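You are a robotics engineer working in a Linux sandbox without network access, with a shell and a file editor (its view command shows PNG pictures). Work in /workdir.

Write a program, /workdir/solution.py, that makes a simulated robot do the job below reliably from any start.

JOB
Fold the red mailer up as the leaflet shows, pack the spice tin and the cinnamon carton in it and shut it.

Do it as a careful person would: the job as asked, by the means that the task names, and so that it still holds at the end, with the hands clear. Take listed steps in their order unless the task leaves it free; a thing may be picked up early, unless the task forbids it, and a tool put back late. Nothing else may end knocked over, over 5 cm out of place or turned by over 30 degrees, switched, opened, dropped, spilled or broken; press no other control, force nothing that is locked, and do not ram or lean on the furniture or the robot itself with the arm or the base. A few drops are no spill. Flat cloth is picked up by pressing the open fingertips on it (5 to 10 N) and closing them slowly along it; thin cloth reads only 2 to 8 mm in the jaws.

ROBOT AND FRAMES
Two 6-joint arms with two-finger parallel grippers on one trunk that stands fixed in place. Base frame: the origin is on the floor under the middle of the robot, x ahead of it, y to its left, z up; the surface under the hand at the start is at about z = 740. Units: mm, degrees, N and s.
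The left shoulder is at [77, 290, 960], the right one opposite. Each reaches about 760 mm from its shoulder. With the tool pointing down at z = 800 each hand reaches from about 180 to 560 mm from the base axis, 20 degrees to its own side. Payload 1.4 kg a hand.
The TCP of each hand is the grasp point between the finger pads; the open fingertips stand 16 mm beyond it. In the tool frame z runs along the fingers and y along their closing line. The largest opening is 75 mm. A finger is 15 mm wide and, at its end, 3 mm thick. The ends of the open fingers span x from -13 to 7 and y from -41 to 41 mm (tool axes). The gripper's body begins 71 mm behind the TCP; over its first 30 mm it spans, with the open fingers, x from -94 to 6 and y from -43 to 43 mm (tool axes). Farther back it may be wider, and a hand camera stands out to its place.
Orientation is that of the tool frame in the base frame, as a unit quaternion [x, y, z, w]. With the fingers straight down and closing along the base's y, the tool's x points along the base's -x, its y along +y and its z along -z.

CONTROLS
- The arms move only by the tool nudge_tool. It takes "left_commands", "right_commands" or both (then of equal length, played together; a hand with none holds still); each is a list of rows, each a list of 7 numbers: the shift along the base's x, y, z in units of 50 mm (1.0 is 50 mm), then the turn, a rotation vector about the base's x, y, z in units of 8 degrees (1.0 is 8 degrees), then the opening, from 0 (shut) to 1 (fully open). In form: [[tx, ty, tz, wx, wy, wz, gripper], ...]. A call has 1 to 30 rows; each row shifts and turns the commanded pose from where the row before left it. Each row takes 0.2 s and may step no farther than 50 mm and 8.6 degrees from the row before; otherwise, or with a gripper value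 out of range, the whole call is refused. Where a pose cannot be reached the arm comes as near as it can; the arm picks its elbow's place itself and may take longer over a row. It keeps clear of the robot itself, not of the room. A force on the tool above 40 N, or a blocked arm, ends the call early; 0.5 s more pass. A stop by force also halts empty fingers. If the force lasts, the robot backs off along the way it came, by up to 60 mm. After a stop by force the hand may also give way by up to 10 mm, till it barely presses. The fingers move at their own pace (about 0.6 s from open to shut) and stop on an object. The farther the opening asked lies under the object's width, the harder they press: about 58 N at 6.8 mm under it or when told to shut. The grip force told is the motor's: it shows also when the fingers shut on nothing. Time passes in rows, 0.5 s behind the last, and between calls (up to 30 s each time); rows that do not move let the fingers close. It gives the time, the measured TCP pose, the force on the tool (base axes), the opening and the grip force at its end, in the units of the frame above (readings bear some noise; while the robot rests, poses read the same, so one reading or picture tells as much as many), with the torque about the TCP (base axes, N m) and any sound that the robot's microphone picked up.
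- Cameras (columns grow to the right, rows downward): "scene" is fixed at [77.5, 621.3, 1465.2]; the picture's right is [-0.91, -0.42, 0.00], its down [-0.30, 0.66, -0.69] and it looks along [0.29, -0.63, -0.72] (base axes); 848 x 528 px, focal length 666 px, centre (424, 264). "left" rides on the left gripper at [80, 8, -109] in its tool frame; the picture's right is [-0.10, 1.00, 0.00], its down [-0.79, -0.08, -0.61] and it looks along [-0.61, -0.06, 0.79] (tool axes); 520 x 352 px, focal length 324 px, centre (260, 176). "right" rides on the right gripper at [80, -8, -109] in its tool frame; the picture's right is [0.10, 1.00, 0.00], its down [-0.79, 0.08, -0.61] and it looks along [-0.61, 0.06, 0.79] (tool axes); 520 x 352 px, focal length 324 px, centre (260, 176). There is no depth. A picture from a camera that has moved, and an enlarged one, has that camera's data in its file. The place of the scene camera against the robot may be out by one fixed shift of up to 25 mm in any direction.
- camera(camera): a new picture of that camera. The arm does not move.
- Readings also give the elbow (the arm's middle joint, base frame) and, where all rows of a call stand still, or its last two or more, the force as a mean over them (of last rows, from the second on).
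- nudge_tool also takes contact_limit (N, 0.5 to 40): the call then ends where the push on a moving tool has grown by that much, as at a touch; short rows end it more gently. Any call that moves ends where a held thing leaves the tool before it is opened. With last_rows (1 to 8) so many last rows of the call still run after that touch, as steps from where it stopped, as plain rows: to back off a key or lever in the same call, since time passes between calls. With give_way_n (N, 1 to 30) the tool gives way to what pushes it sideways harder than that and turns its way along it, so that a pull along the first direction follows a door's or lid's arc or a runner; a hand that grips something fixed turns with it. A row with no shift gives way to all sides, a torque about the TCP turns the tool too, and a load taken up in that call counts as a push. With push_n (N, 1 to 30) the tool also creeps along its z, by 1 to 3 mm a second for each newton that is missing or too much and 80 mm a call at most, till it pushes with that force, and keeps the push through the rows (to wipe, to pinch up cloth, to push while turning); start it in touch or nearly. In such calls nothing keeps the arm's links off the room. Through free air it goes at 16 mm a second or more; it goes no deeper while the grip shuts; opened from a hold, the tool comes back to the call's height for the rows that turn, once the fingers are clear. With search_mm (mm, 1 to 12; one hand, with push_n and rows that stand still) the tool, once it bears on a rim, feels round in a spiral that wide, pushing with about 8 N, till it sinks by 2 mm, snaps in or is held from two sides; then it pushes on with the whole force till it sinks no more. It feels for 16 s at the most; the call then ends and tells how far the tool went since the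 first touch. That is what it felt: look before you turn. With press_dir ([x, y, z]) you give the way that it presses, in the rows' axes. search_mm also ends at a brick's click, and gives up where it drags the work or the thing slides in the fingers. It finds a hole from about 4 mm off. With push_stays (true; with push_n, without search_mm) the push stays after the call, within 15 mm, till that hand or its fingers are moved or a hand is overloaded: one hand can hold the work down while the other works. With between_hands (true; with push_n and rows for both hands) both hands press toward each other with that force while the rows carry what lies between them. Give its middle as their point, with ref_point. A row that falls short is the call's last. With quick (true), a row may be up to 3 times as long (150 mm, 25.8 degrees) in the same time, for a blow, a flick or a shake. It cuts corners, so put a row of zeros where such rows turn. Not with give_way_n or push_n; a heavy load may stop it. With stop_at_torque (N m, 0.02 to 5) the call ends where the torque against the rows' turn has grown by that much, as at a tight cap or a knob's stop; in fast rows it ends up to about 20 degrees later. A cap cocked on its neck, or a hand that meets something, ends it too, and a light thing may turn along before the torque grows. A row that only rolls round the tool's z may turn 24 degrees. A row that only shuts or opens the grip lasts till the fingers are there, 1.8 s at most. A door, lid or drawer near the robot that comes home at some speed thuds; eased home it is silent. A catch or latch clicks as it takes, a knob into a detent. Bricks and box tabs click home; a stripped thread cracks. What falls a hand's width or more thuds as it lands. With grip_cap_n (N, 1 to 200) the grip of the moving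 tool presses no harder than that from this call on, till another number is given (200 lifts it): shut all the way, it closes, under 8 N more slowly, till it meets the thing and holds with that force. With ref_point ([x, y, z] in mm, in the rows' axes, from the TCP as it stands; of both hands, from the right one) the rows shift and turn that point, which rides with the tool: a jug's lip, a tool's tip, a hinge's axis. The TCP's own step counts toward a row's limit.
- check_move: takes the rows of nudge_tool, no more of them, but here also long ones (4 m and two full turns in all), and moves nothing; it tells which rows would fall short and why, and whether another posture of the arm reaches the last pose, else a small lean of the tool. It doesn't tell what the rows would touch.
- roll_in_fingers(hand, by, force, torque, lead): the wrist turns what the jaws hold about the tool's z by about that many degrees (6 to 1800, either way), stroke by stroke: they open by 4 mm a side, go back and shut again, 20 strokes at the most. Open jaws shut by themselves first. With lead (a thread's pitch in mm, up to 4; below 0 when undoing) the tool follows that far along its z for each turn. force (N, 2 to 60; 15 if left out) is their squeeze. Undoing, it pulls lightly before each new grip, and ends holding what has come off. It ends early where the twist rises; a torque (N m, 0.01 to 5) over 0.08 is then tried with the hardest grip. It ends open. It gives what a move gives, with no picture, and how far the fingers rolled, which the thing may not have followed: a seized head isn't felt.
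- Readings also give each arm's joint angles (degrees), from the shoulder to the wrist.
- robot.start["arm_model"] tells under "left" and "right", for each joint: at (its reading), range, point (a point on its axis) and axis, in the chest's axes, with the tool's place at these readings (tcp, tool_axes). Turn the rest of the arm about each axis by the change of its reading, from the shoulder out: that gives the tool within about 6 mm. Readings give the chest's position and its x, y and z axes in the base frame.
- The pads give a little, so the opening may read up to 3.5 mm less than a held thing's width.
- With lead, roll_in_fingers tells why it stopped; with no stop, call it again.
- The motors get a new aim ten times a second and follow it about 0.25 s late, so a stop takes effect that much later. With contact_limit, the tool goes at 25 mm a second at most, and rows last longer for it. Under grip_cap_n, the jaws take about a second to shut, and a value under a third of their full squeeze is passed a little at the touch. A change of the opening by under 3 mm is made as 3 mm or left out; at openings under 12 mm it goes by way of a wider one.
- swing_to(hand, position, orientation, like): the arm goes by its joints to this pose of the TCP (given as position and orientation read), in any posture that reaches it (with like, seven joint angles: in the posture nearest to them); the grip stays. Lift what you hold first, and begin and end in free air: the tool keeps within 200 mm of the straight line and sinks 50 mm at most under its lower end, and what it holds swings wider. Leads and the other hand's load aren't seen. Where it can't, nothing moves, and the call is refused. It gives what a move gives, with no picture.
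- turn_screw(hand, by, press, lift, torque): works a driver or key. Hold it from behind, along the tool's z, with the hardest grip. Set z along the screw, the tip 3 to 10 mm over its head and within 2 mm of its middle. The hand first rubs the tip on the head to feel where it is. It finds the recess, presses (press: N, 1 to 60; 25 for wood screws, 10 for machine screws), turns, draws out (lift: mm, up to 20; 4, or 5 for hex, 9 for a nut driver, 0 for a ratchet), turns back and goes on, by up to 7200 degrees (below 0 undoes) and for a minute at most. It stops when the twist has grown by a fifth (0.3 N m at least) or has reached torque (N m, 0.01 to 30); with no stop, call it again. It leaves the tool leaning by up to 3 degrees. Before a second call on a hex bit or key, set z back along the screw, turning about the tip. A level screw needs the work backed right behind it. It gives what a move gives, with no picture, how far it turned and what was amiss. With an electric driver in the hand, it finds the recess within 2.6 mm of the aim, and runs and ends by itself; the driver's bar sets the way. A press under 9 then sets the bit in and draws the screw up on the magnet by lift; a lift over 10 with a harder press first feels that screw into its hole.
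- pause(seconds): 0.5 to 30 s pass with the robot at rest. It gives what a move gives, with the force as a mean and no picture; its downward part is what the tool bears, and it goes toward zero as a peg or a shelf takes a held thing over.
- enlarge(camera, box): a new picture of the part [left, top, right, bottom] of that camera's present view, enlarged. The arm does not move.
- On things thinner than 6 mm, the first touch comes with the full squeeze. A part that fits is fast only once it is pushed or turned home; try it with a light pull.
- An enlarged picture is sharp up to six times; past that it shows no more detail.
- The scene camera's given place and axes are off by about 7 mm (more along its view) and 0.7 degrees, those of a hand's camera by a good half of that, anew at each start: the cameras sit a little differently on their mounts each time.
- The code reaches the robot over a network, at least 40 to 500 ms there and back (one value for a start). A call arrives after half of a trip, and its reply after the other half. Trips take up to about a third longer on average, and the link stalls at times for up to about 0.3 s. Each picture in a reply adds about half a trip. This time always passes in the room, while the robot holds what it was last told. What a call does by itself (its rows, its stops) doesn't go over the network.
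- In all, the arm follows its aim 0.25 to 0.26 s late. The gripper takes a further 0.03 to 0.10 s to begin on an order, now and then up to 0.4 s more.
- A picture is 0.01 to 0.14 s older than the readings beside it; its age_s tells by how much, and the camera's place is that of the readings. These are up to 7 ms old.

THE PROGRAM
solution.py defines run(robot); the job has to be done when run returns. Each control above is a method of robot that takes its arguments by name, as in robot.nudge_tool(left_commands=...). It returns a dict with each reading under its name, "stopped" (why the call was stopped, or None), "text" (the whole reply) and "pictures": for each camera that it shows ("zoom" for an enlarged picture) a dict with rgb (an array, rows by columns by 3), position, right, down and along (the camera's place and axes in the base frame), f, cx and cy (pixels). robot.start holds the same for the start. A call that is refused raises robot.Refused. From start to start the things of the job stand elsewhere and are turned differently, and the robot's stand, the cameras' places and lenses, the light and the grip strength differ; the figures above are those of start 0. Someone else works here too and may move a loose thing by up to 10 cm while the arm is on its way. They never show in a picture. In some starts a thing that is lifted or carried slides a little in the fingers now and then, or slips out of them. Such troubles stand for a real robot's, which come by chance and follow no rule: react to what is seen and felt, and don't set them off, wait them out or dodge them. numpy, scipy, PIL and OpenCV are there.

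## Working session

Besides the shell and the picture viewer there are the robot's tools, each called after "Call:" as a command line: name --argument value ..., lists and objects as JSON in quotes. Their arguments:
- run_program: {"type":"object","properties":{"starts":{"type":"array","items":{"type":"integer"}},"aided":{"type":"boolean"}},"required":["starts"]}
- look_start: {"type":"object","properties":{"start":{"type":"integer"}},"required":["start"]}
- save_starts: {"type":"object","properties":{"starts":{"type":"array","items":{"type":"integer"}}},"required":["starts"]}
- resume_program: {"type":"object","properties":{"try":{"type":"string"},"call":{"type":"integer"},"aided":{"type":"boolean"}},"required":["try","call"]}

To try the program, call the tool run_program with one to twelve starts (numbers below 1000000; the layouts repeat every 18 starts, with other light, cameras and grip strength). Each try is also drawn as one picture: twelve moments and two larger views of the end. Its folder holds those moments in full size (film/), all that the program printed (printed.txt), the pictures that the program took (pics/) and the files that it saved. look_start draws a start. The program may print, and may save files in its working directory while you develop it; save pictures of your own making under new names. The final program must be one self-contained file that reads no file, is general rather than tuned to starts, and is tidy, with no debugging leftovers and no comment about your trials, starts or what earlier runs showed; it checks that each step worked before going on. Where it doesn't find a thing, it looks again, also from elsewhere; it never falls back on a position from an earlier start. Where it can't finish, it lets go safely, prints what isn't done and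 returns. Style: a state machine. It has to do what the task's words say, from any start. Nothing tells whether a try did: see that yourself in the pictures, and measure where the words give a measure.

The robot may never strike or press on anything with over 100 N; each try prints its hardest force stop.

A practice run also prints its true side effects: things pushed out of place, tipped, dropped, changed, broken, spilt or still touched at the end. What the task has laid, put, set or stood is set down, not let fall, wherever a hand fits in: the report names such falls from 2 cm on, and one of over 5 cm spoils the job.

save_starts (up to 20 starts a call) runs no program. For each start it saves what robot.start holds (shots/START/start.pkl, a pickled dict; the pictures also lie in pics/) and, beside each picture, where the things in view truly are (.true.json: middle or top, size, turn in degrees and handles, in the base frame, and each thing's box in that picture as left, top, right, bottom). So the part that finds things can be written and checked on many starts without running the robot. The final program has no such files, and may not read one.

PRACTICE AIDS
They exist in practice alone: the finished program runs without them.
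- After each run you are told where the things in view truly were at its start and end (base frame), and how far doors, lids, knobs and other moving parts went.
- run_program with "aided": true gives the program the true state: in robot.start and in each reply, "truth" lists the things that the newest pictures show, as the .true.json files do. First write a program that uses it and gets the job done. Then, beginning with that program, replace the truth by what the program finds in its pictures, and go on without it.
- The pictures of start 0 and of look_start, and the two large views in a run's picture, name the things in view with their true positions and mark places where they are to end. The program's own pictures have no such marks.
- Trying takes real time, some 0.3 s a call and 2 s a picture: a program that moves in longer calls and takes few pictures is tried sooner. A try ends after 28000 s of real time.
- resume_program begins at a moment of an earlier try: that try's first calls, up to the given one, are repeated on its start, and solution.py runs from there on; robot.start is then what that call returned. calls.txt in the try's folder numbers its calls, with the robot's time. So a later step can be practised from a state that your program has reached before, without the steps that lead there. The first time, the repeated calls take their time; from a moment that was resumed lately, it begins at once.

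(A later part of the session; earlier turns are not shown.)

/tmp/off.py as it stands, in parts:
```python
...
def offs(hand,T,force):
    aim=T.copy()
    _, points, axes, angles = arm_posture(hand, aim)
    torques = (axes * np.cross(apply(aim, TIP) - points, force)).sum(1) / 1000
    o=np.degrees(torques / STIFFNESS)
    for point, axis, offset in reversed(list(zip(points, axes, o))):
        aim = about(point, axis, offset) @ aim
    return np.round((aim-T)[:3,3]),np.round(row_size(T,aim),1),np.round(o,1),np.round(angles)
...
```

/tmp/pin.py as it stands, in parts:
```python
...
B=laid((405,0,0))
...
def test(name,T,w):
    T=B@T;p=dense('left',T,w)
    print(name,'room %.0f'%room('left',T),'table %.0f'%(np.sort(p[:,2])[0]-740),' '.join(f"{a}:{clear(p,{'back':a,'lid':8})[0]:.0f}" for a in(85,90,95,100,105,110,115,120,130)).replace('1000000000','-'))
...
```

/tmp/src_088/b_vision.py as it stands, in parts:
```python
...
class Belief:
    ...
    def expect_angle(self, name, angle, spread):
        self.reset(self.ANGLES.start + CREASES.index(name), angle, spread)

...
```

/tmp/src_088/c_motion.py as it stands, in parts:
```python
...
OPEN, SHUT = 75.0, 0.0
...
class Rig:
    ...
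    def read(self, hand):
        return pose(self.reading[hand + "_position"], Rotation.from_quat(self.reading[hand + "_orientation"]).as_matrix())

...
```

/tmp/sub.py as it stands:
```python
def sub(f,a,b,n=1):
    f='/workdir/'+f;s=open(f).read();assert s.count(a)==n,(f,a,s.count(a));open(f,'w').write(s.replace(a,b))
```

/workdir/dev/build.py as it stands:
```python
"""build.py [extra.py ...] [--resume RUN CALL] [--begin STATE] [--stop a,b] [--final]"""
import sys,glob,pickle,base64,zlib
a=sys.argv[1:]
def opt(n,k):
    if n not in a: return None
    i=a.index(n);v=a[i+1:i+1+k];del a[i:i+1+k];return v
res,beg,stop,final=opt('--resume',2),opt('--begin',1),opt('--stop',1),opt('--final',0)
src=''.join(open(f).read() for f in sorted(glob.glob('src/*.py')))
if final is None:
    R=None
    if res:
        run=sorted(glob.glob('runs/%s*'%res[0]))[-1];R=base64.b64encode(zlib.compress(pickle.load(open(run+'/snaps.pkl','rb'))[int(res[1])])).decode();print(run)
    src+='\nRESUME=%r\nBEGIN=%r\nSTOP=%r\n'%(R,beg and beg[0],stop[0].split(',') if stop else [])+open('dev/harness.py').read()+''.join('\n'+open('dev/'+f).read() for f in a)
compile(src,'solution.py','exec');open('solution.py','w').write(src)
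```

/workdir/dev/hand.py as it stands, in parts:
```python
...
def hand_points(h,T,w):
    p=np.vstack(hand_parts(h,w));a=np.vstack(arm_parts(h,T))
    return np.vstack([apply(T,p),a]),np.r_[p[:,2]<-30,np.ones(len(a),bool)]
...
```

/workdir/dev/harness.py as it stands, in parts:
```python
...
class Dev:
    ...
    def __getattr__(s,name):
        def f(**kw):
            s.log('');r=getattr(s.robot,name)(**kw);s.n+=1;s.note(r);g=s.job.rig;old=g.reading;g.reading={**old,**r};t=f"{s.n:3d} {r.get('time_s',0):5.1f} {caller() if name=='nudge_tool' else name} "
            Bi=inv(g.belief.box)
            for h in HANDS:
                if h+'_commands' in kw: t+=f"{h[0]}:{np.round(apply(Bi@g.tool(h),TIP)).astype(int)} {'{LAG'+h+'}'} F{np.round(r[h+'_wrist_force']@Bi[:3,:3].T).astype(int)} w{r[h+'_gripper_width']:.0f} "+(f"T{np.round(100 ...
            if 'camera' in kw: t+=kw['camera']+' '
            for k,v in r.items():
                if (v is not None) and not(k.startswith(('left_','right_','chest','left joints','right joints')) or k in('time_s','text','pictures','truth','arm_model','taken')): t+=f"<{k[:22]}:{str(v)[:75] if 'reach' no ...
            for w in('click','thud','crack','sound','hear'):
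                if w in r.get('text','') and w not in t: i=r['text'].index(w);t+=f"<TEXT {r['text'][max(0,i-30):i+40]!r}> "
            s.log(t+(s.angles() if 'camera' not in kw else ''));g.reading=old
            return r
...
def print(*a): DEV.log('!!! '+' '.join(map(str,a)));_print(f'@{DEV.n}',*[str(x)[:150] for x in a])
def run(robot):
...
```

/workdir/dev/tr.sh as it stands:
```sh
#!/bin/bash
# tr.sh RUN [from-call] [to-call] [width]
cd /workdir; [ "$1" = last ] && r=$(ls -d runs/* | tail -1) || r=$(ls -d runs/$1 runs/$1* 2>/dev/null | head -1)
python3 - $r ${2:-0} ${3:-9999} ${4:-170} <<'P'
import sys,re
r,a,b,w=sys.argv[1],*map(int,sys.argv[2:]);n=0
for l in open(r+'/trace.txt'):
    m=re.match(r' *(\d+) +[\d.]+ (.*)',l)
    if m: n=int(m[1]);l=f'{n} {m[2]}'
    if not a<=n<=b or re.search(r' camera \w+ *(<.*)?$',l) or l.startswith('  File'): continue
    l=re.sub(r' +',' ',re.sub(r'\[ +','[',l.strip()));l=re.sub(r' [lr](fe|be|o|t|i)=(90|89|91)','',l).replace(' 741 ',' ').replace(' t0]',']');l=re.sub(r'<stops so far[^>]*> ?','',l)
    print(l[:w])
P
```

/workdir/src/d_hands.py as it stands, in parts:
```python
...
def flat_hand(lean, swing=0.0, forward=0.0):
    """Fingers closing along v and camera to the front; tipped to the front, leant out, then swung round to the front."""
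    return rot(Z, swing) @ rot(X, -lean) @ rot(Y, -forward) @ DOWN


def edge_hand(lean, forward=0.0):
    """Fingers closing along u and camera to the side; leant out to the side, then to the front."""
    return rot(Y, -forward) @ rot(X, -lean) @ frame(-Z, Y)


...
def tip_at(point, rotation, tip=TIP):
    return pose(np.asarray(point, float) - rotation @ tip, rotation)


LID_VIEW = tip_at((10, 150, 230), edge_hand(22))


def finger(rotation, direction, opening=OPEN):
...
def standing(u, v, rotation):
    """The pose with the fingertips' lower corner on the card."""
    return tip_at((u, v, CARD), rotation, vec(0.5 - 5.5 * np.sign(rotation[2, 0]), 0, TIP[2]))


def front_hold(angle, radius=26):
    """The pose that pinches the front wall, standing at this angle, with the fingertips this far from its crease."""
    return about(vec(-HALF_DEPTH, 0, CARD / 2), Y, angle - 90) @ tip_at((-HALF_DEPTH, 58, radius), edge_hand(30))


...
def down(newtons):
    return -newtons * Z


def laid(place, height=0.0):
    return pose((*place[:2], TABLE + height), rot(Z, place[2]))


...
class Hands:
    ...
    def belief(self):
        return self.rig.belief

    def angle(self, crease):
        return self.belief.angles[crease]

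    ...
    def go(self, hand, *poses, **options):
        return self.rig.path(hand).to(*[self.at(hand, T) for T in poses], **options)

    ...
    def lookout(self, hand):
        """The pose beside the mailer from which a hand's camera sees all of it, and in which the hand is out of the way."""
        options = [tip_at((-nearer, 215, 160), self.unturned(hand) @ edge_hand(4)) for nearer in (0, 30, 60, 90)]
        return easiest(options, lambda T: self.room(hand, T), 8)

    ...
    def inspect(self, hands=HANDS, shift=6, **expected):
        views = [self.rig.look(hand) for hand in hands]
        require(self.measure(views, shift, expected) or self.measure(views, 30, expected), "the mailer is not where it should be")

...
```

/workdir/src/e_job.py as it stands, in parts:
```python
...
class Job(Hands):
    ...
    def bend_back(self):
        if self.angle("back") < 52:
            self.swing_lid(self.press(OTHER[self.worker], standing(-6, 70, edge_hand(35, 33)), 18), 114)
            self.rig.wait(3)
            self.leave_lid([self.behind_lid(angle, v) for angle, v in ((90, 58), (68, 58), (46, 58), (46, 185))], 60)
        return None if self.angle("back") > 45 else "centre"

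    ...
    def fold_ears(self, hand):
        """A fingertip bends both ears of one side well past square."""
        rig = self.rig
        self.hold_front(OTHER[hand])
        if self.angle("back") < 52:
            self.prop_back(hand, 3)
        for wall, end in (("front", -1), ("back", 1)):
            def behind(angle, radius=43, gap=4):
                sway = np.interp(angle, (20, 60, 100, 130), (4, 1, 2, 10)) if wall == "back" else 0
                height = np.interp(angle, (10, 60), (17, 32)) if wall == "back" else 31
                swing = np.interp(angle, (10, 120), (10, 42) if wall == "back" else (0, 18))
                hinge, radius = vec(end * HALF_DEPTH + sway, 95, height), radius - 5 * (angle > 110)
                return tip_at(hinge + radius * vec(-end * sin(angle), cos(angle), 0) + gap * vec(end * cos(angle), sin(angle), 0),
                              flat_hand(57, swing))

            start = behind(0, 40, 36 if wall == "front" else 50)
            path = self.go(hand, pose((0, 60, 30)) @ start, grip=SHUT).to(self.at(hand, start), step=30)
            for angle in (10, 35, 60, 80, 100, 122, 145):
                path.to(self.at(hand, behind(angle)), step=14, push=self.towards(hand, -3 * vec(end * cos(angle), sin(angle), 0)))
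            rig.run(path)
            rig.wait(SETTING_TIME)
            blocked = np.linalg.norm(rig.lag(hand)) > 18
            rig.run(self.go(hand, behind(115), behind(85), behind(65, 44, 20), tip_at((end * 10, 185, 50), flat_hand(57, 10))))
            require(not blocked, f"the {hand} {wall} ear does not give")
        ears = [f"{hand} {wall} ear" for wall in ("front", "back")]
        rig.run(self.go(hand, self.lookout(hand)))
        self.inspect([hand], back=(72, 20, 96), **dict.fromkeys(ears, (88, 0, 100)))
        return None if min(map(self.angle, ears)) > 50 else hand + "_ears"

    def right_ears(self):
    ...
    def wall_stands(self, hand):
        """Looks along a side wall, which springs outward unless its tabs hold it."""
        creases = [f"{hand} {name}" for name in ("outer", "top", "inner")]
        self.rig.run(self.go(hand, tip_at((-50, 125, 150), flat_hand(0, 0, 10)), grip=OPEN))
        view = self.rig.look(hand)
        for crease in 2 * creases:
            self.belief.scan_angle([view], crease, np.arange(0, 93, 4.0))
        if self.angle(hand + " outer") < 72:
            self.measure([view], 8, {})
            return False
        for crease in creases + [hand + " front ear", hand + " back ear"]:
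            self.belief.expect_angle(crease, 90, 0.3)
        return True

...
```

```bash
cd /workdir; for s in 089_start90 089_start103 089_start93 088_start82 089_start94; do echo == $s; n=$(grep -- '--- left_ears' runs/$s/trace.txt | head -1 | sed 's/.*@//'); dev/tr.sh $s $((n+7)) $((n+23)) 150 | grep -v -E 'pause \[[^=]*$|hold_front'; done
```

```text
== 089_start90
128 fold_ears l:[-10 186 49] lag[0 -1 1] F[-2 -2 -1] w0 [392 10 1] LFE=93
129 fold_ears l:[53 63 39] lag[-9 3 -7] F[-2 2 1] w0 [392 10 1] BW=62
131 fold_ears l:[11 185 51] lag[-1 0 -1] F[-1 -1 0] w0 [392 10 1] BW=65
132 fold_ears l:[0 214 160] lag[0 1 0] F[-1 0 0] w0 [392 10 1]
fit l126 [391. 4.1 0.7] f=87 b=66 lfe=88 lbe=84 rfe=88 rbe=82
--- left_wall @133
134 prop_back l:[104 84 33] lag[0 1 2] F[5 1 -3] w0 [392 10 1] LBE=83
135 prop_back l:[8 209 122] lag[0 1 2] F[3 0 0] w0 [391 11 2] BW=89
136 prop_back l:[-1 214 159] lag[1 1 1] F[1 0 0] w0 [391 11 2]
fit l100 [389.8 4.7 0.8] f=87 b=89 lfe=88 lbe=84 rfe=88 rbe=81
138 lift_flap l:[-23 242 13] lag[1 2 -1] F[0 1 2] w0 r:[-60 -62 33] lag[-1 -1 0] F[1 2 1] w2 [390 9 758 2 t9] ROW=9
139 lift_flap l:[-23 202 12] lag[1 1 0] F[1 3 0] w0 [391 9 757 2 t9] LOW=2
140 lift_flap r:[-61 -62 24] lag[0 5 2] F[-4 -6 20] w2 [393 4 1] LIW=7 LOW=13 LWT=8 ROW=1
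141 lift_flap l:[-23 109 87] lag[1 4 -4] F[4 2 -2] w58 [393 5 1] BW=86 LBE=90 LOW=90
142 roll_wall l:[-24 83 74] lag[2 0 1] F[-1 4 4] w58 [393 5 1] LBE=92 LIW=13 LWT=33
143 roll_wall l:[-25 79 49] lag[3 -4 6] F[1 0 2] w58 [393 5 1] LIW=11 LWT=85
144 roll_wall l:[-23 78 38] lag[1 0 2] F[-3 2 4] w46 [393 5 742 1] LBE=90 LIW=26 LWT=97
== 089_start103
145 fold_ears l:[-10 186 48] lag[0 -1 2] F[-3 -3 0] w0 [386 20 1] LFE=95
146 fold_ears l:[53 66 41] lag[-9 0 -9] F[-2 1 3] w0 [386 21 1] BW=61
148 fold_ears l:[8 185 48] lag[2 0 2] F[-5 -3 3] w0 [386 21 1] BW=63
149 fold_ears l:[-3 217 159] lag[3 -2 1] F[6 -3 1] w0 [386 21 1]
fit l131 [385.7 11.1 0.4] f=86 b=64 lfe=88 lbe=85 lw=3 rfe=88 rbe=81
--- left_wall @150
151 prop_back l:[102 86 33] lag[2 -1 2] F[4 2 -2] w0 [386 21 1] LBE=82
152 prop_back l:[7 210 121] lag[1 0 3] F[7 1 -1] w0 [384 22 2] BW=86
153 prop_back l:[-2 217 158] lag[2 -2 2] F[6 -1 1] w0 [385 22 2] lid=0
fit l115 [384.5 11.6 1.2] f=86 b=87 lfe=88 lbe=84 lw=3 rfe=88 rbe=80
155 lift_flap l:[-26 244 8] lag[4 0 4] F[-2 0 2] w0 r:[-63 -62 31] lag[2 1 2] F[1 2 1] w2 [385 20 757 2 t9] ROW=9
156 lift_flap l:[-23 205 9] lag[1 -2 3] F[0 3 1] w0 [385 19 757 2 t9] LOW=3
157 lift_flap r:[-63 -60 22] lag[2 4 4] F[-2 -4 20] w2 [388 17 2] LIW=8 LOW=13 LWT=8 ROW=1
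158 lift_flap l:[-27 111 84] lag[5 2 -1] F[2 2 -2] w58 [388 17 1] BW=83 LBE=90 LOW=90
159 roll_wall l:[-27 85 70] lag[5 -2 5] F[-1 3 4] w58 [388 17 1] LBE=92 LIW=13 LWT=38
160 roll_wall l:[-27 81 50] lag[5 -5 5] F[0 1 0] w58 [388 17 1] LIW=17 LWT=79
161 roll_wall l:[-25 81 37] lag[3 -3 2] F[-3 0 5] w44 [388 17 1] LIW=39 LWT=88
== 089_start93
159 fold_ears l:[-6 184 51] lag[-4 1 -1] F[3 1 -1] w0 [396 11 2] LFE=93
160 fold_ears l:[53 65 42] lag[-9 2 -10] F[-3 2 2] w0 [395 11 2] BW=62
162 fold_ears l:[12 184 52] lag[-2 1 -2] F[0 -1 0] w0 [395 11 2] BW=65
163 fold_ears l:[1 214 160] lag[-1 1 0] F[5 -1 0] w0 [395 11 2]
fit l146 [393.4 5.6 1.3] f=86 b=66 lfe=84 lbe=85 lw=3 rfe=88 rbe=80
--- left_wall @164
165 prop_back l:[102 83 34] lag[2 2 1] F[7 1 -4] w0 [395 11 2] LBE=82
166 prop_back l:[8 210 124] lag[0 0 0] F[6 0 0] w0 [394 12 3] BW=89 FW=85
167 prop_back l:[1 214 162] lag[-1 1 -2] F[5 -1 1] w0 [394 12 3]
fit l119 [392.4 5.9 1.8] f=86 b=89 lfe=80 lbe=84 lw=3 rfe=88 rbe=79
169 lift_flap l:[-22 244 14] lag[0 0 -2] F[0 1 2] w0 r:[-62 -63 32] lag[0 1 1] F[1 2 2] w2 [395 10 757 3 t9] ROW=9
170 lift_flap l:[-24 203 13] lag[2 0 -1] F[-1 2 2] w0 [395 10 757 3 t9] LOW=2
171 lift_flap r:[-62 -61 23] lag[0 4 3] F[-3 -6 19] w2 [397 8 2] LIW=7 LOW=13 LWT=8 ROW=1
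172 lift_flap l:[-24 110 86] lag[2 4 -3] F[2 3 -1] w58 [397 8 2] BW=85 LBE=90 LIW=6 LOW=90
173 roll_wall l:[-25 82 74] lag[3 1 1] F[-2 3 5] w58 [397 8 2] LBE=92 LIW=13 LWT=34
174 roll_wall l:[-25 80 49] lag[3 -5 5] F[0 0 -1] w58 [397 8 2] LIW=11 LWT=86
175 roll_wall l:[-24 77 40] lag[2 0 0] F[-3 3 4] w46 [397 8 2] LBE=90 LIW=24 LWT=97
== 088_start82
194 fold_ears l:[-8 186 49] lag[-2 -1 1] F[-2 -2 1] w0 [387 6 -1] LFE=91
195 fold_ears l:[53 67 38] lag[-9 0 -6] F[-2 2 3] w0 [387 6 -1] BW=59
197 fold_ears l:[14 186 50] lag[-4 -1 0] F[-3 -2 2] w0 [387 6 -1] BW=64
198 fold_ears l:[0 216 159] lag[0 -1 1] F[0 0 0] w0 [387 6 -1]
fit l146 [391.2 6.8 0.2] f=86 b=64 lfe=88 lbe=87 rfe=88 rbe=82 rw=3
--- left_wall @199
200 prop_back l:[104 87 31] lag[0 -2 4] F[4 1 -2] w0 [387 6 -1] LBE=84
201 prop_back l:[9 210 122] lag[-1 0 2] F[3 0 0] w0 [387 7 0] BW=87
202 prop_back l:[1 214 159] lag[-1 1 1] F[6 -2 1] w0 [387 7 0]
fit l124 [390.8 7.6 0.5] f=86 b=87 lfe=88 lbe=86 rfe=88 rbe=81 rw=3
204 lift_flap l:[-23 243 11] lag[1 1 1] F[-1 1 1] w0 r:[-56 -65 30] lag[-3 3 3] F[3 2 1] w2 [385 5 756 0 t9] ROW=9
205 lift_flap l:[-21 208 10] lag[-1 -5 2] F[0 2 1] w0 [386 3 756 0 t9] LOW=2
206 lift_flap r:[-58 -64 23] lag[-1 6 3] F[-3 -6 22] w2 [385 3 -1] LIW=8 LOW=13 LWT=8 ROW=1
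207 lift_flap l:[-21 111 84] lag[-1 2 -1] F[3 1 -1] w58 [385 3 -1] BW=85 LBE=90 LOW=90
208 roll_wall l:[-22 86 71] lag[0 -3 5] F[1 6 6] w58 [386 3 -1] LBE=92 LIW=13 LWT=37
209 roll_wall l:[-23 80 48] lag[1 -4 7] F[0 1 0] w58 [386 3 -1] LIW=11 LWT=86
210 roll_wall l:[-22 80 36] lag[0 -2 3] F[0 1 5] w47 [386 3 -1] LBE=90 LIW=28 LWT=95
== 089_start94
136 fold_ears l:[-9 184 52] lag[-1 1 -2] F[-1 -2 0] w0 [386 14 1] LFE=92
137 fold_ears l:[52 65 41] lag[-8 1 -9] F[-3 3 4] w0 [386 14 1] BW=62 LBE=141
139 fold_ears l:[9 184 51] lag[1 1 -1] F[-4 -2 2] w0 [386 14 1] BW=65 LBE=81
140 fold_ears l:[-1 214 161] lag[1 1 -1] F[7 -1 0] w0 [386 14 1]
fit l120 [389.3 13.1 0.2] f=86 b=66 lfe=88 lbe=78 lw=2 rfe=88 rbe=81
--- left_wall @141
142 prop_back l:[102 84 35] lag[2 1 0] F[7 2 -4] w0 [386 14 1]
143 prop_back l:[8 210 124] lag[0 1 0] F[1 0 0] w0 [386 14 1] BW=89
144 prop_back l:[0 215 161] lag[0 0 -1] F[3 0 2] w0 [386 14 1]
fit l93 [388.6 13. 0.4] f=86 b=90 lfe=88 lbe=77 lw=2 rfe=88 rbe=80
146 lift_flap l:[-24 244 14] lag[2 0 -2] F[0 1 2] w0 r:[-62 -61 32] lag[0 -1 1] F[1 2 2] w2 [386 13 757 1 t9] ROW=9
147 lift_flap l:[-23 204 12] lag[1 -1 0] F[0 3 1] w0 [386 12 757 1 t9] LOW=2
148 lift_flap r:[-63 -59 23] lag[1 2 3] F[-2 -6 20] w2 [388 11 1] LIW=7 LOW=13 LWT=8 ROW=1
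149 lift_flap l:[-26 110 85] lag[4 4 -2] F[2 2 -1] w58 [388 11 1] BW=85 LBE=90 LOW=90
150 roll_wall l:[-26 83 74] lag[4 0 1] F[0 4 5] w59 [388 11 1] LBE=92 LIW=13 LWT=33
151 roll_wall l:[-25 80 49] lag[3 -5 6] F[0 2 0] w58 [388 11 1] LIW=12 LWT=84
152 roll_wall l:[-23 80 38] lag[1 -2 1] F[-5 2 4] w44 [388 11 0] LBE=90 LIW=27 LWT=96
```

```bash
cd /workdir; grep -H -o -E '^ *[0-9]+ +[0-9.]+ [a-z_]+ .*<[^<]*(lean|touch|bump|struck|ramm)[^>]*>' runs/0[78]*_start*/trace.txt | sed -E 's/runs.//; s/.trace.txt//; s/ [lr]:\[.*<(the [a-z ]+[^>]*>).*/ \1/' | cut -c1-200 | tail -30; cat dev/hand.py
```

```text
088_start81: 80 164.4 swing_lid the left forearm leant:>
088_start81: 81 168.4 pause <the left forearm leant:>
088_start81: 82 172.6 leave_lid the left forearm leant:>
088_start82:114 267.1 leave_lid the left forearm leant:>
088_start85: 88 206.0 leave_lid the right forearm lean:>
088_start85:191 517.4 roll_wall the left forearm leant:>
089_start101:308 634.5 fold_wing the right forearm lean:>
089_start103: 77 169.9 swing_lid the right forearm lean:>
089_start103: 78 173.8 pause <the right forearm lean:>
089_start103:168 435.9 roll_wall the left forearm leant:>
089_start90:151 350.9 roll_wall the left forearm leant:>
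089_start91: 87 158.3 swing_lid the left forearm leant:>
089_start91: 88 161.8 pause <the left forearm leant:>
089_start91: 89 165.6 leave_lid the left forearm leant:>
089_start92: 89 161.3 swing_lid the right forearm lean:>
089_start92: 90 165.0 pause <the right forearm lean:>
089_start92: 91 168.8 leave_lid the right forearm lean:>
089_start92:196 438.8 roll_wall the left forearm leant:>
089_start92:217 488.4 roll_wall the right forearm lean:>
089_start93: 91 165.4 swing_lid the right forearm lean:>
089_start93: 92 169.0 pause <the right forearm lean:>
089_start93:253 543.7 slide the left forearm leant:>
089_start94:159 387.0 roll_wall the left forearm leant:>
089_start95: 92 188.8 swing_lid the left forearm leant:>
089_start95:182 447.8 roll_wall the left forearm leant:>
089_start96: 78 145.4 swing_lid the left forearm leant:>
089_start96: 79 149.1 pause <the left forearm leant:>
089_start99: 80 130.8 swing_lid the left forearm leant:>
089_start99: 81 134.3 pause <the left forearm leant:>
089_start99: 82 138.4 leave_lid the left forearm leant:>
from scipy.spatial import cKDTree
FSEC=[(16,-5,6,2.5),(0,-18,6,4.5),(-14,-29,6,7),(-36,-48,6,14),(-46,-62,6,18),(-54,-92,6,23),(-71,-92,6,23)]
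def boxpts(x,y,z): return np.array([[a,b,c] for a in x for b in y for c in z],float)
def cyl(c,r,z,n=10): return np.array([[c[0]+r*np.cos(t),c[1]+r*np.sin(t),k] for t in np.arange(n)*2*np.pi/n for k in z])
def hand_parts(h,w):
    P=[]
    for sg in(1,-1):
        for a,b in zip(FSEC,FSEC[1:]): P.append(np.vstack([boxpts(s[1:3],[sg*w/2,sg*(w/2+s[3])],[s[0]]) for s in(a,b)]))
    cy=8*SIGN[h];L=np.linspace
    return P+[boxpts(L(-94,6,5),L(-43,43,4),[-71,-101]),cyl([-44,0],30,L(-101,-195,5)),boxpts([70,98],[cy-12,cy+12],[-103,-131]),boxpts(L(-20,80,5),[cy-7,cy+7],[-114,-126])]
_S=np.array([[np.cos(a)*np.cos(b),np.sin(a)*np.cos(b),np.sin(b)] for a in np.arange(8)*np.pi/4 for b in(-.9,0,.9)])
def arm_parts(h,T):
    pts=arm_posture(h,T)[1];L=np.linspace
    n=arm_posture(h,T)[2][4]*SIGN[h];n=n*np.sign(np.cross(pts[4]-pts[3],np.cross(n,pts[4]-pts[3]))@(pts[3]-pts[2]))
    return [np.vstack([pts[4]+n*f+30*_S for f in(20,40,58)])]+[np.vstack([a+(b-a)*f+r*_S for f in L(0,1,n)]) for a,b,r,n in((pts[4],pts[3],38,3),(pts[3],pts[2],36,7))]
def hand_points(h,T,w):
    p=np.vstack(hand_parts(h,w));a=np.vstack(arm_parts(h,T))
    return np.vstack([apply(T,p),a]),np.r_[p[:,2]<-30,np.ones(len(a),bool)]
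def box_dist(p,c,half):
    d=abs(p-c)-half;return np.linalg.norm(np.maximum(d,0),axis=1)+np.minimum(d.max(1),0)
```

```bash
cd /workdir; grep -h -o -E '<the (left|right) forearm[^>]*>' runs/0*/trace.txt | sort | uniq -c; grep -rl 'forearm' runs/0[0-6]*/printed.txt | head; grep -rh 'forearm' runs/0*/printed.txt | head -5 | cut -c1-400; grep -- '---' runs/089_start99/trace.txt | tr '\n' ' '; cat > /tmp/ed.py <<'E'
exec(open('/tmp/sub.py').read())
J,H='src/e_job.py','src/d_hands.py'
sub('dev/harness.py','t+=f"<{k[:22]}:','t+=f"<{k[:200 if \'lean\' in k else 22]}:')
sub(J,'height = np.interp(angle, (10, 60), (17, 32)) if','height = np.interp(angle, (10, 60, 110), (17, 26, 30)) if')
sub(J,'''        for wall, end in (("front", -1), ("back", 1)):
            def behind(angle, radius=43, gap=4):''','''        for wall, end in (("front", -1), ("back", 1)):
            if self.angle(f"{hand} {wall} ear") > 58:
                continue

            def behind(angle, radius=43, gap=4):''')
sub(J,'''        ears = [f"{hand} {wall} ear" for wall in ("front", "back")]
        rig.run(self.go(hand, self.lookout(hand)))
        self.inspect([hand], back=(72, 20, 96), **dict.fromkeys(ears, (88, 0, 100)))
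        return None if min(map(self.angle, ears)) > 50 else hand + "_ears"
''','''        front_ear, back_ear = hand + " front ear", hand + " back ear"
        self.belief.expect_angle(front_ear, 88, 5)
        rig.run(self.go(hand, WALL_VIEW, grip=OPEN))
        self.inspect([hand], back=(66, 20, 96), **{back_ear: (88, -24, 100)})
        rig.run(self.go(hand, self.lookout(hand), grip=SHUT))
        self.inspect([hand], back=(self.angle("back"), 20, 96), **{front_ear: (88, 0, 100)})
        return None if min(self.angle(front_ear), self.angle(back_ear)) > 58 or self.visits[self.state] > 3 else self.state
''')
sub(J,'self.go(hand, tip_at((-50, 125, 150), flat_hand(0, 0, 10)), grip=OPEN)','self.go(hand, WALL_VIEW, grip=OPEN)')
sub(H,'LID_VIEW = tip_at((10, 150, 230), edge_hand(22))\n','LID_VIEW = tip_at((10, 150, 230), edge_hand(22))\nWALL_VIEW = tip_at((-50, 125, 150), flat_hand(0, 0, 10))\n')
E
python3 /tmp/ed.py; python3 dev/build.py --resume 089_start99 79 --stop right_wall
```

```text
      2 <the left forearm leant on something, up to 10 N:>
      1 <the left forearm leant on something, up to 11 N:>
      1 <the left forearm leant on something, up to 19 N:>
      4 <the left forearm leant on something, up to 4 N:>
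      8 <the left forearm leant on something, up to 5 N:>
      2 <the left forearm leant on something, up to 6 N:>
      2 <the left forearm leant on something, up to 7 N:>
      1 <the left forearm leant on something, up to 8 N:>
     26 <the left forearm leant:>
     23 <the right forearm lean:>
      3 <the right forearm leant on something, up to 4 N:>
      5 <the right forearm leant on something, up to 5 N:>
      1 <the right forearm leant on something, up to 7 N:>
      1 <the right forearm leant on something, up to 9 N:>
--- survey @0 --- clear_way @10 --- lay_blank @44 --- prise_wing @44 --- raise_back @62 --- centre @71 --- centre @78 --- bend_back @78 --- crease_back @86 --- lean_back @96 --- raise_front @104 --- right_ears @131 --- left_ears @140 --- left_wall @152 --- right_wall @174 --- pack_tin @199 --- pack_tin @213 --- pack_tin @219 --- pack_carton @223 --- pack_carton @237 --- pack_tight @241 --- pack_tight @247 --- pack_tight @253 --- fold_tuck @257 --- right_wing @274 --- left_wing @289 --- lower_lid @306 --- tuck_in @317 --- press_lid @353 --- end Traceback (most recent call last):
  File "/workdir/dev/build.py", line 12, in <module>
    run=sorted(glob.glob('runs/%s*'%res[0]))[-1];R=base64.b64encode(zlib.compress(pickle.load(open(run+'/snaps.pkl','rb'))[int(res[1])])).decode();print(run)
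                                                                                  ~~~~~~~~~~~~~~~~~~~~~~~~~~~~~~~~~~~~~~~~^^^^^^^^^^^^^
KeyError: 79
```

```bash
cd /workdir; python3 dev/build.py; sed -i '/^for u,v/d' /tmp/pin.py; cat >> /tmp/pin.py <<'E'
def low(T,w):
    p,m=hand_points('left',B@T,w);return round(p[m,2].min()-740)
for u,v,l,f in((-6,70,35,33),(-6,70,28,33),(-6,70,22,33),(-6,70,22,36),(-6,76,25,33),(-8,70,15,33)): T=standing(u,v,edge_hand(l,f));test(f'shut {u,v,l,f} low {low(T,0)}',T,0)
print(low(standing(-8,188,edge_hand(38)),75),low(standing(-15,58,edge_hand(40)),0),low(front_hold(86),0))
E
python3 /tmp/pin.py; cat >> /tmp/off.py <<'E'
print()
box=laid((405,0,0))
for l,f in((35,33),(28,33),(22,33),(15,33)): print(l,f,*offs('left',box@standing(-6,70,edge_hand(l,f)),down(18)))
E
python3 /tmp/off.py | tail -4
```

```text
shut (-6, 70, 35, 33) low 31 room 32 table 1 85:- 90:- 95:- 100:- 105:- 110:- 115:20 120:3 130:0
shut (-6, 70, 28, 33) low 34 room 35 table 1 85:- 90:- 95:- 100:- 105:- 110:- 115:20 120:3 130:0
shut (-6, 70, 22, 33) low 36 room 39 table 1 85:- 90:- 95:- 100:- 105:- 110:- 115:20 120:4 130:0
shut (-6, 70, 22, 36) low 34 room 37 table 1 85:- 90:- 95:- 100:- 105:- 110:- 115:24 120:11 130:0
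shut (-6, 76, 25, 33) low 35 room 36 table 1 85:- 90:- 95:- 100:- 105:- 110:- 115:20 120:4 130:0
shut (-8, 70, 15, 33) low 37 room 43 table 1 85:- 90:- 95:- 100:- 105:- 110:- 115:21 120:6 130:0
40 35 68
35 33 [-66.  44. -61.] [100.2  17.7] [0.  5.  3.2 8.7 0.  2.6] [ 34.  32. 143. -40.  77. -61.]
28 33 [-64.  44. -59.] [97.2 16.8] [ 0.   5.   3.3  8.  -1.3  2.6] [ 38.  31. 140. -33.  86. -59.]
22 33 [-61.  42. -56.] [92.8 15.8] [ 0.   5.   3.2  7.2 -2.6  2.6] [ 41.  32. 136. -27.  93. -56.]
15 33 [-56.  38. -54.] [86.5 14.5] [ 0.   5.   3.1  6.  -3.9  2.6] [ 44.  33. 131. -19. 101. -53.]
```

```bash
cd /workdir; sed -i 's/standing(-6, 70, edge_hand(35, 33)), 18)/standing(-6, 72, edge_hand(22, 34)), 18)/' src/e_job.py; python3 dev/build.py --resume 089_start107 77 --stop right_wall
```

```text
runs/089_start107
```

Call:
resume_program --try "089_start107" --call 77 --aided true

```text
start 107: the program ran to its end; ended at 489 s after 123 calls; force stops 0; side effects: parcel front is still touched; picture: runs/090_start107/film.png
truly, at the start (base frame, mm): red mailer middle [380.0, -160.0, 741.0], turned -94.0 degrees; spice tin middle [325.0, 228.0, 750.0], turned -57.0 degrees; red mailer inside top [384.0, -161.0, 743.0], turned -94.0 degrees; cinnamon carton middle [441.0, -566.0, 750.0], turned -82.0 degrees; red mailer right front ear middle [283.0, -276.0, 741.0], turned to -0.0 degrees (shut 90.0, open 0.0); red mailer left front ear middle [298.0, -34.0, 741.0], turned to -0.0 degrees (shut 90.0, open 0.0); red mailer right outer wall middle [372.0, -291.0, 741.0], turned to -0.0 degrees (shut 90.0, open 0.0); red mailer right wall top middle [370.0, -327.0, 741.0], turned to 0.0 degrees (shut 90.0, open 0.0); red mailer front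 wall middle [289.0, -155.0, 741.0], turned to 0.0 degrees (shut 90.0, open 0.0); red mailer left outer wall middle [389.0, -30.0, 741.0], turned to -0.0 degrees (shut 90.0, open 0.0); red mailer right inner wall middle [368.0, -362.0, 741.0], turned to 0.0 degrees (shut 90.0, open 0.0); red mailer left wall top middle [391.0, 6.0, 741.0], turned to 0.0 degrees (shut 90.0, open 0.0); red mailer left inner wall middle [393.0, 41.0, 741.0], turned to 0.0 degrees (shut 90.0, open 0.0); red mailer right back ear middle [463.0, -287.0, 741.0], turned to 0.0 degrees (shut 90.0, open 0.0); red mailer back wall middle [472.0, -166.0, 741.0], turned to -0.0 degrees (shut 90.0, open 0.0); red mailer left back ear middle [478.0, -45.0, 741.0], turned to 0.0 degrees (shut 90.0, open 0.0)
truly, at the end (base frame, mm): red mailer middle [375.0, 7.0, 742.0], turned -87.0 degrees; spice tin middle [311.0, 344.0, 750.0], turned 3.0 degrees; red mailer inside top [379.0, 7.0, 743.0], turned -87.0 degrees; cinnamon carton middle [441.0, -566.0, 750.0], turned -82.0 degrees; red mailer right front ear middle [344.0, -88.0, 775.0], turned to 92.3 degrees (shut 90.0, open 0.0); red mailer front wall middle [313.0, 4.0, 774.0], turned to 85.9 degrees (shut 90.0, open 0.0); red mailer left lid wing middle [432.0, 121.0, 865.0], turned to 0.1 degrees (shut 90.0, open 0.0); red mailer left wall top middle [370.0, 102.0, 807.0], turned to 89.7 degrees (shut 90.0, open 0.0); red mailer right outer wall middle [381.0, -124.0, 742.0], turned to 0.7 degrees (shut 90.0, open 0.0); red mailer right back ear middle [413.0, -87.0, 774.0], turned to 87.7 degrees (shut 90.0, open 0.0); red mailer left inner wall middle [371.0, 98.0, 775.0], turned to 89.7 degrees (shut 90.0, open 0.0); red mailer left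 outer wall middle [370.0, 105.0, 775.0], turned to 89.6 degrees (shut 90.0, open 0.0); red mailer left front ear middle [336.0, 100.0, 775.0], turned to 89.5 degrees (shut 90.0, open 0.0); red mailer left back ear middle [404.0, 103.0, 774.0], turned to 89.5 degrees (shut 90.0, open 0.0); red mailer lid middle [437.0, 10.0, 865.0], turned to 0.1 degrees (shut 90.0, open 0.0); red mailer right wall top middle [382.0, -160.0, 743.0], turned to 0.2 degrees (shut 90.0, open 0.0)
truly, parts that move: red mailer right front ear turns from 90 (shut) to 0 (open) degrees: -0 at the start, -9.3 to 159.2 on the way, 92.3 at the end; red mailer left front ear turns from 90 (shut) to 0 (open) degrees: -0 at the start, -0 to 164.3 on the way, 89.5 at the end; red mailer right outer wall turns from 90 (shut) to 0 (open) degrees: -0 at the start, -0 to 8.1 on the way, 0.7 at the end; red mailer right wall top turns from 90 (shut) to 0 (open) degrees: 0 at the start, 0 to 0.2 on the way, 0.2 at the end; red mailer front wall turns from 90 (shut) to 0 (open) degrees: 0 at the start, 0 to 102.8 on the way, 85.9 at the end; red mailer left outer wall turns from 90 (shut) to 0 (open) degrees: -0 at the start, -0 to 90.8 on the way, 89.6 at the end; red mailer right inner wall turns from 90 (shut) to 0 (open) degrees: 0 at the start, 0 to 0 on the way, 0 at the end; red mailer left wall top turns from 90 (shut) to 0 (open) degrees: 0 at the start, -0.7 to 92.6 on the way, 89.7 at the end
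again {'centre': 3, 'left_ears': 4}
```

```bash
cd /workdir; dev/tr.sh last 77 200 190 | grep -v -E '^trued|settle|prise|take_look|leave_|pause \[[^=]*$'
```

```text
78 swing_lid l:[-8 73 0] lag[1 -5 4] F[-5 2 19] w0 r:[167 -175 29] lag[-2 0 -1] F[-4 1 2] w0 [390 7 0] BW=34 carton[441 -566 750 -82 0] RLW=20 tin[311 344 750 3 0]
79 swing_lid l:[-4 74 1] lag[-3 -6 3] F[-2 1 11] w0 r:[20 -53 109] lag[-6 -5 -8] F[6 -1 3] w0 [401 12 6] BW=121 lid=-2 RLW=25 TF=-7
fit r134 [414.1 6.2 4. ] b=62 l=2 rbe=3 rw=26
fit l115 [414.7 4.4 4. ] b=62 l=2 rw=26
--- crease_back @85
86 swing_lid l:[-10 187 4] lag[2 -3 2] F[-4 0 23] w75 r:[143 -175 84] lag[-1 0 -4] F[-10 3 2] w0 [400 11 742 6]
87 swing_lid l:[-9 187 3] lag[1 -3 2] F[-5 0 21] w75 r:[-19 -53 65] lag[14 -5 -2] F[2 -1 5] w0 [400 11 6] BW=137 LBE=-3 lid=11 RBE=-2
88 crease_back l:[-9 188 3] lag[1 -3 2] F[-4 1 21] w75 r:[10 -66 29] lag[0 -6 -1] F[5 1 18] w0 [400 11 6] BW=144 LBE=-14 lid=2 RBE=-14
89 pause [400 11 6] BW=149 LBE=-33 RBE=-31
90 crease_back l:[-10 187 4] lag[2 -2 2] F[0 2 23] w75 r:[17 -70 31] lag[1 -2 3] F[-4 1 4] w0 [400 11 6] BW=146 LBE=-28 RBE=-28
fit l119 [412.8 2. 3.6] b=88 l=3 lbe=-15 rbe=-8 rw=24
fit r144 [413.7 3.8 3.7] b=89 lbe=-15 rbe=-13 rw=23
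--- lean_back @95
96 take_wing l:[-22 188 3] lag[2 -3 2] F[-4 1 15] w74 r:[37 -150 170] lag[1 0 -1] F[-3 -1 -1] w75 [400 11 742 6] TF=-1
97 take_wing r:[53 -107 134] lag[0 0 -4] F[-1 -1 1] w2 [400 11 742 6] RLW=20
98 lean_back r:[92 -111 119] lag[0 3 -1] F[7 -1 -1] w75 [400 11 742 6] BW=75 RLW=3
100 lean_back l:[-20 186 64] lag[0 -1 1] F[1 0 -1] w74 [400 11 742 6]
fit r131 [414.4 4.5 3.7] b=75 lbe=-15 rbe=-13 rw=3
fit l123 [414.3 3.1 3.7] b=76 lbe=-15 rbe=-13 rw=3
--- raise_front @103
104 scoop_front r:[-21 -57 1] lag[6 2 5] F[-1 -1 19] w0 [400 11 6]
fit l92 [418.6 2.5 3.5] b=76 lbe=-15 rbe=-13 rw=3
fit l89 [418.4 2.4 3.5] f=9 b=76 lbe=-15 rbe=-13 rw=3
121 scoop_front l:[-14 62 78] lag[-10 -4 -8] F[-7 2 2] w75 r:[-30 -53 -1] lag[11 -1 7] F[7 -3 22] w0 [406 12 2] FW=99 RFE=-9
122 scoop_front l:[-14 62 78] lag[-10 -4 -8] F[-8 3 2] w75 r:[-30 -53 -1] lag[11 -1 7] F[7 -2 22] w0 [406 12 2]
123 scoop_front l:[-69 58 26] lag[1 0 0] F[-3 2 2] w66 r:[-25 -53 0] lag[6 -1 5] F[-1 -1 19] w0 [407 12 1] FW=54 RFE=1
124 scoop_front r:[-21 -51 97] lag[3 -3 -1] F[4 0 -2] w0 [407 12 1]
125 raise_front l:[-66 58 22] lag[-1 0 3] F[-1 2 2] w2 [402 12 742 6] FW=70
126 raise_front l:[-47 55 24] lag[-6 3 1] F[0 -1 2] w2 r:[0 -215 163] lag[0 0 -3] F[-6 -1 -1] w0 [404 8 5] FW=103
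128 raise_front l:[-55 60 24] lag[-5 -2 2] F[0 0 18] w2 [372 9 742 2] FW=85
fit r101 [388.9 2.6 -0.1] f=86 b=77 lbe=-15 rbe=-13 rw=3
--- right_ears @129
130 fold_ears r:[-30 -75 33] lag[5 -3 -2] F[3 -2 -4] w0 [373 9 742 3] RFE=132
131 fold_ears r:[-42 -63 32] lag[8 -3 -1] F[3 -2 -2] w0 [373 9 742 3] RFE=159
133 fold_ears r:[-11 -184 51] lag[1 -1 -1] F[-3 2 -1] w0 [373 9 742 3] RFE=93
134 fold_ears r:[51 -64 39] lag[-7 -2 -9] F[-2 -2 3] w0 [373 9 742 3] BW=70 RBE=150
136 fold_ears r:[12 -186 52] lag[-2 1 -2] F[-4 3 2] w0 [373 9 742 3] RBE=88
137 fold_ears r:[-49 -123 154] lag[-1 -2 -4] F[1 1 1] w75 [373 9 742 3]
fit r135 [389.9 2.8 0.3] f=86 b=70 lbe=-15 rfe=88 rbe=88 rw=3
139 fold_ears r:[-1 -213 162] lag[1 -2 -2] F[-7 -2 -2] w0 [373 9 742 3]
fit r148 [388.1 2.5 0.4] f=86 b=71 lbe=-15 rfe=88 rbe=88 rw=3
--- left_ears @140
141 hold_front r:[-62 -58 26] lag[1 0 0] F[-2 1 2] w2 [373 9 742 3]
142 hold_front r:[-63 -60 24] lag[2 2 1] F[-2 0 21] w2 [373 9 742 3]
143 release_front l:[-63 56 104] lag[-1 0 2] F[-1 1 -2] w40 [373 9 3]
144 fold_ears l:[-31 76 30] lag[7 2 1] F[2 2 -3] w0 [373 9 3] LFE=130
145 fold_ears l:[-43 65 30] lag[9 1 1] F[3 1 -1] w0 [373 9 3] LFE=160
147 fold_ears l:[-11 186 47] lag[1 -1 3] F[-2 -2 0] w0 [373 9 3] LFE=94
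148 fold_ears l:[51 66 36] lag[-7 1 -6] F[-4 3 1] w0 [373 9 3] BW=63 LBE=140
150 fold_ears l:[11 186 49] lag[-1 -1 1] F[-3 -2 3] w0 [373 9 3] BW=65 LBE=82
151 fold_ears l:[-51 125 148] lag[1 0 2] F[-4 3 -2] w74 [373 9 3]
fit l146 [391.7 1.1 0.7] f=86 b=65 lfe=88 lbe=88 rfe=88 rw=3
153 fold_ears l:[-1 215 157] lag[1 0 3] F[-6 1 0] w0 [374 9 3]
fit l147 [388.4 2.1 0.9] f=86 b=65 lfe=24 lbe=88 rfe=88 rw=3
--- left_ears @154
155 fold_ears l:[-32 75 31] lag[7 3 0] F[2 2 -1] w0 [374 9 3] LFE=135
156 fold_ears l:[-44 66 29] lag[10 0 2] F[3 2 -2] w0 [374 9 3] LFE=164
158 fold_ears l:[-10 187 48] lag[0 -2 2] F[-2 -1 0] w0 [374 9 3] LFE=98
159 fold_ears l:[-51 125 147] lag[1 0 3] F[-3 2 -1] w75 [374 9 3]
fit l144 [392.1 1.3 0.8] f=86 b=65 lfe=88 lbe=88 rfe=88 rw=3
161 fold_ears l:[0 213 158] lag[0 2 2] F[1 -1 0] w0 [374 9 3]
fit l142 [388.8 1.9 0.9] f=86 b=65 lfe=25 lbe=88 rfe=88 rw=3
--- left_ears @162
163 fold_ears l:[-34 76 29] lag[10 2 2] F[4 2 -3] w0 [374 9 3] LFE=137
164 fold_ears l:[-44 66 29] lag[10 0 2] F[1 1 0] w0 [374 9 3] LFE=164
166 fold_ears l:[-10 185 46] lag[0 0 4] F[-2 -2 0] w0 [374 10 3] LFE=98
167 fold_ears l:[-51 126 148] lag[1 -1 2] F[-4 3 -1] w75 [374 10 3]
fit l146 [392.6 1.7 0.8] f=86 b=66 lfe=88 lbe=88 rfe=88 rw=3
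169 fold_ears l:[-1 215 157] lag[1 0 3] F[-4 1 -2] w0 [374 10 3]
fit l148 [388.7 2. 0.9] f=86 b=66 lfe=24 lbe=87 rfe=88 rw=3
--- left_ears @170
171 fold_ears l:[-34 76 30] lag[9 2 1] F[1 1 -1] w0 [374 10 3] LFE=136
172 fold_ears l:[-44 65 30] lag[10 1 1] F[1 1 -3] w0 [374 10 3] LFE=164
174 fold_ears l:[-12 184 47] lag[2 1 3] F[0 -1 -2] w0 [374 10 3] LFE=99
175 fold_ears l:[-52 128 146] lag[2 -3 4] F[-5 3 -1] w75 [374 10 3]
fit l142 [392.4 1.4 0.8] f=86 b=66 lfe=88 lbe=88 rfe=88 rw=3
177 fold_ears l:[-1 215 157] lag[1 0 3] F[-4 1 -2] w0 [374 10 3]
fit l145 [389.2 2.3 0.9] f=86 b=66 lfe=24 lbe=88 rfe=88 rw=3
--- left_wall @178
179 prop_back l:[101 86 32] lag[3 -1 3] F[4 2 -3] w0 [374 10 3]
180 prop_back l:[5 213 122] lag[3 -2 2] F[5 1 -1] w0 [373 10 4] BW=89
181 prop_back l:[-2 216 157] lag[2 -1 3] F[6 -2 1] w0 [373 10 4]
fit l131 [386.8 1.9 1.1] f=86 b=89 lfe=24 lbe=88 rfe=88 rw=3
183 lift_flap l:[-28 244 8] lag[6 0 4] F[-2 -1 2] w0 r:[-60 -64 32] lag[0 2 1] F[2 2 0] w2 [373 5 755 3 t8] BW=88 ROW=8
184 lift_flap l:[-27 205 9] lag[5 -2 3] F[2 3 0] w0 [373 5 755 3 t8] LOW=2
185 lift_flap r:[-63 -61 25] lag[3 4 1] F[0 -4 20] w2 [374 4 2] LIW=7 LOW=11 LWT=7 ROW=1
186 lift_flap l:[-27 111 83] lag[5 2 -1] F[0 1 1] w58 [374 4 2] BW=84 LBE=89 LOW=89
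187 roll_wall l:[-27 83 70] lag[5 0 5] F[0 3 3] w58 [374 4 2] LBE=95 LIW=13 LOW=91 LWT=34
188 roll_wall l:[-27 80 48] lag[5 -5 7] F[-2 1 1] w58 [374 4 2] LIW=12 LWT=83
189 roll_wall l:[-24 78 35] lag[2 -1 4] F[-2 2 3] w46 [374 4 2] LBE=90 LFE=95 LIW=35 LWT=90
190 roll_wall l:[-23 83 28] lag[1 2 1] F[2 0 1] w30 [374 4 2] LFE=92 LIW=60 LWT=93
191 roll_wall l:[-23 95 27] lag[1 -1 -2] F[1 -6 4] w10 [375 7 743 3 t1] LFE=90 LIW=110 LWT=69
192 roll_wall l:[-23 97 26] lag[1 -1 0] F[-3 3 15] w9 [375 7 3] LIW=105 LWT=75
193 roll_wall l:[-23 96 26] lag[1 1 0] F[-5 7 14] w10 <heard:click, click> [375 7 3] LIW=100 LWT=80
194 roll_wall l:[-23 98 26] lag[1 0 2] F[-4 7 14] w15 [375 7 3] LIW=99 LWT=82
195 roll_wall l:[-23 99 26] lag[1 0 3] F[-3 9 13] w20 [375 7 3]
196 roll_wall l:[-24 96 107] lag[2 0 3] F[-1 0 -3] w36 <the left forearm leant on something, up to 8 N:> [375 7 742 3 t1] BW=87 FW=86
197 wall_stands l:[-51 124 148] lag[1 1 2] F[-1 0 -2] w75 [375 7 742 3 t1]
199 seat_wall l:[7 96 67] lag[1 -2 1] F[-1 0 20] w0 [375 7 3] LIW=90 LWT=91
200 seat_wall l:[6 96 126] lag[2 -2 2] F[-1 1 -1] w0 [375 7 742 3]
--- right_wall @200
--- end
```

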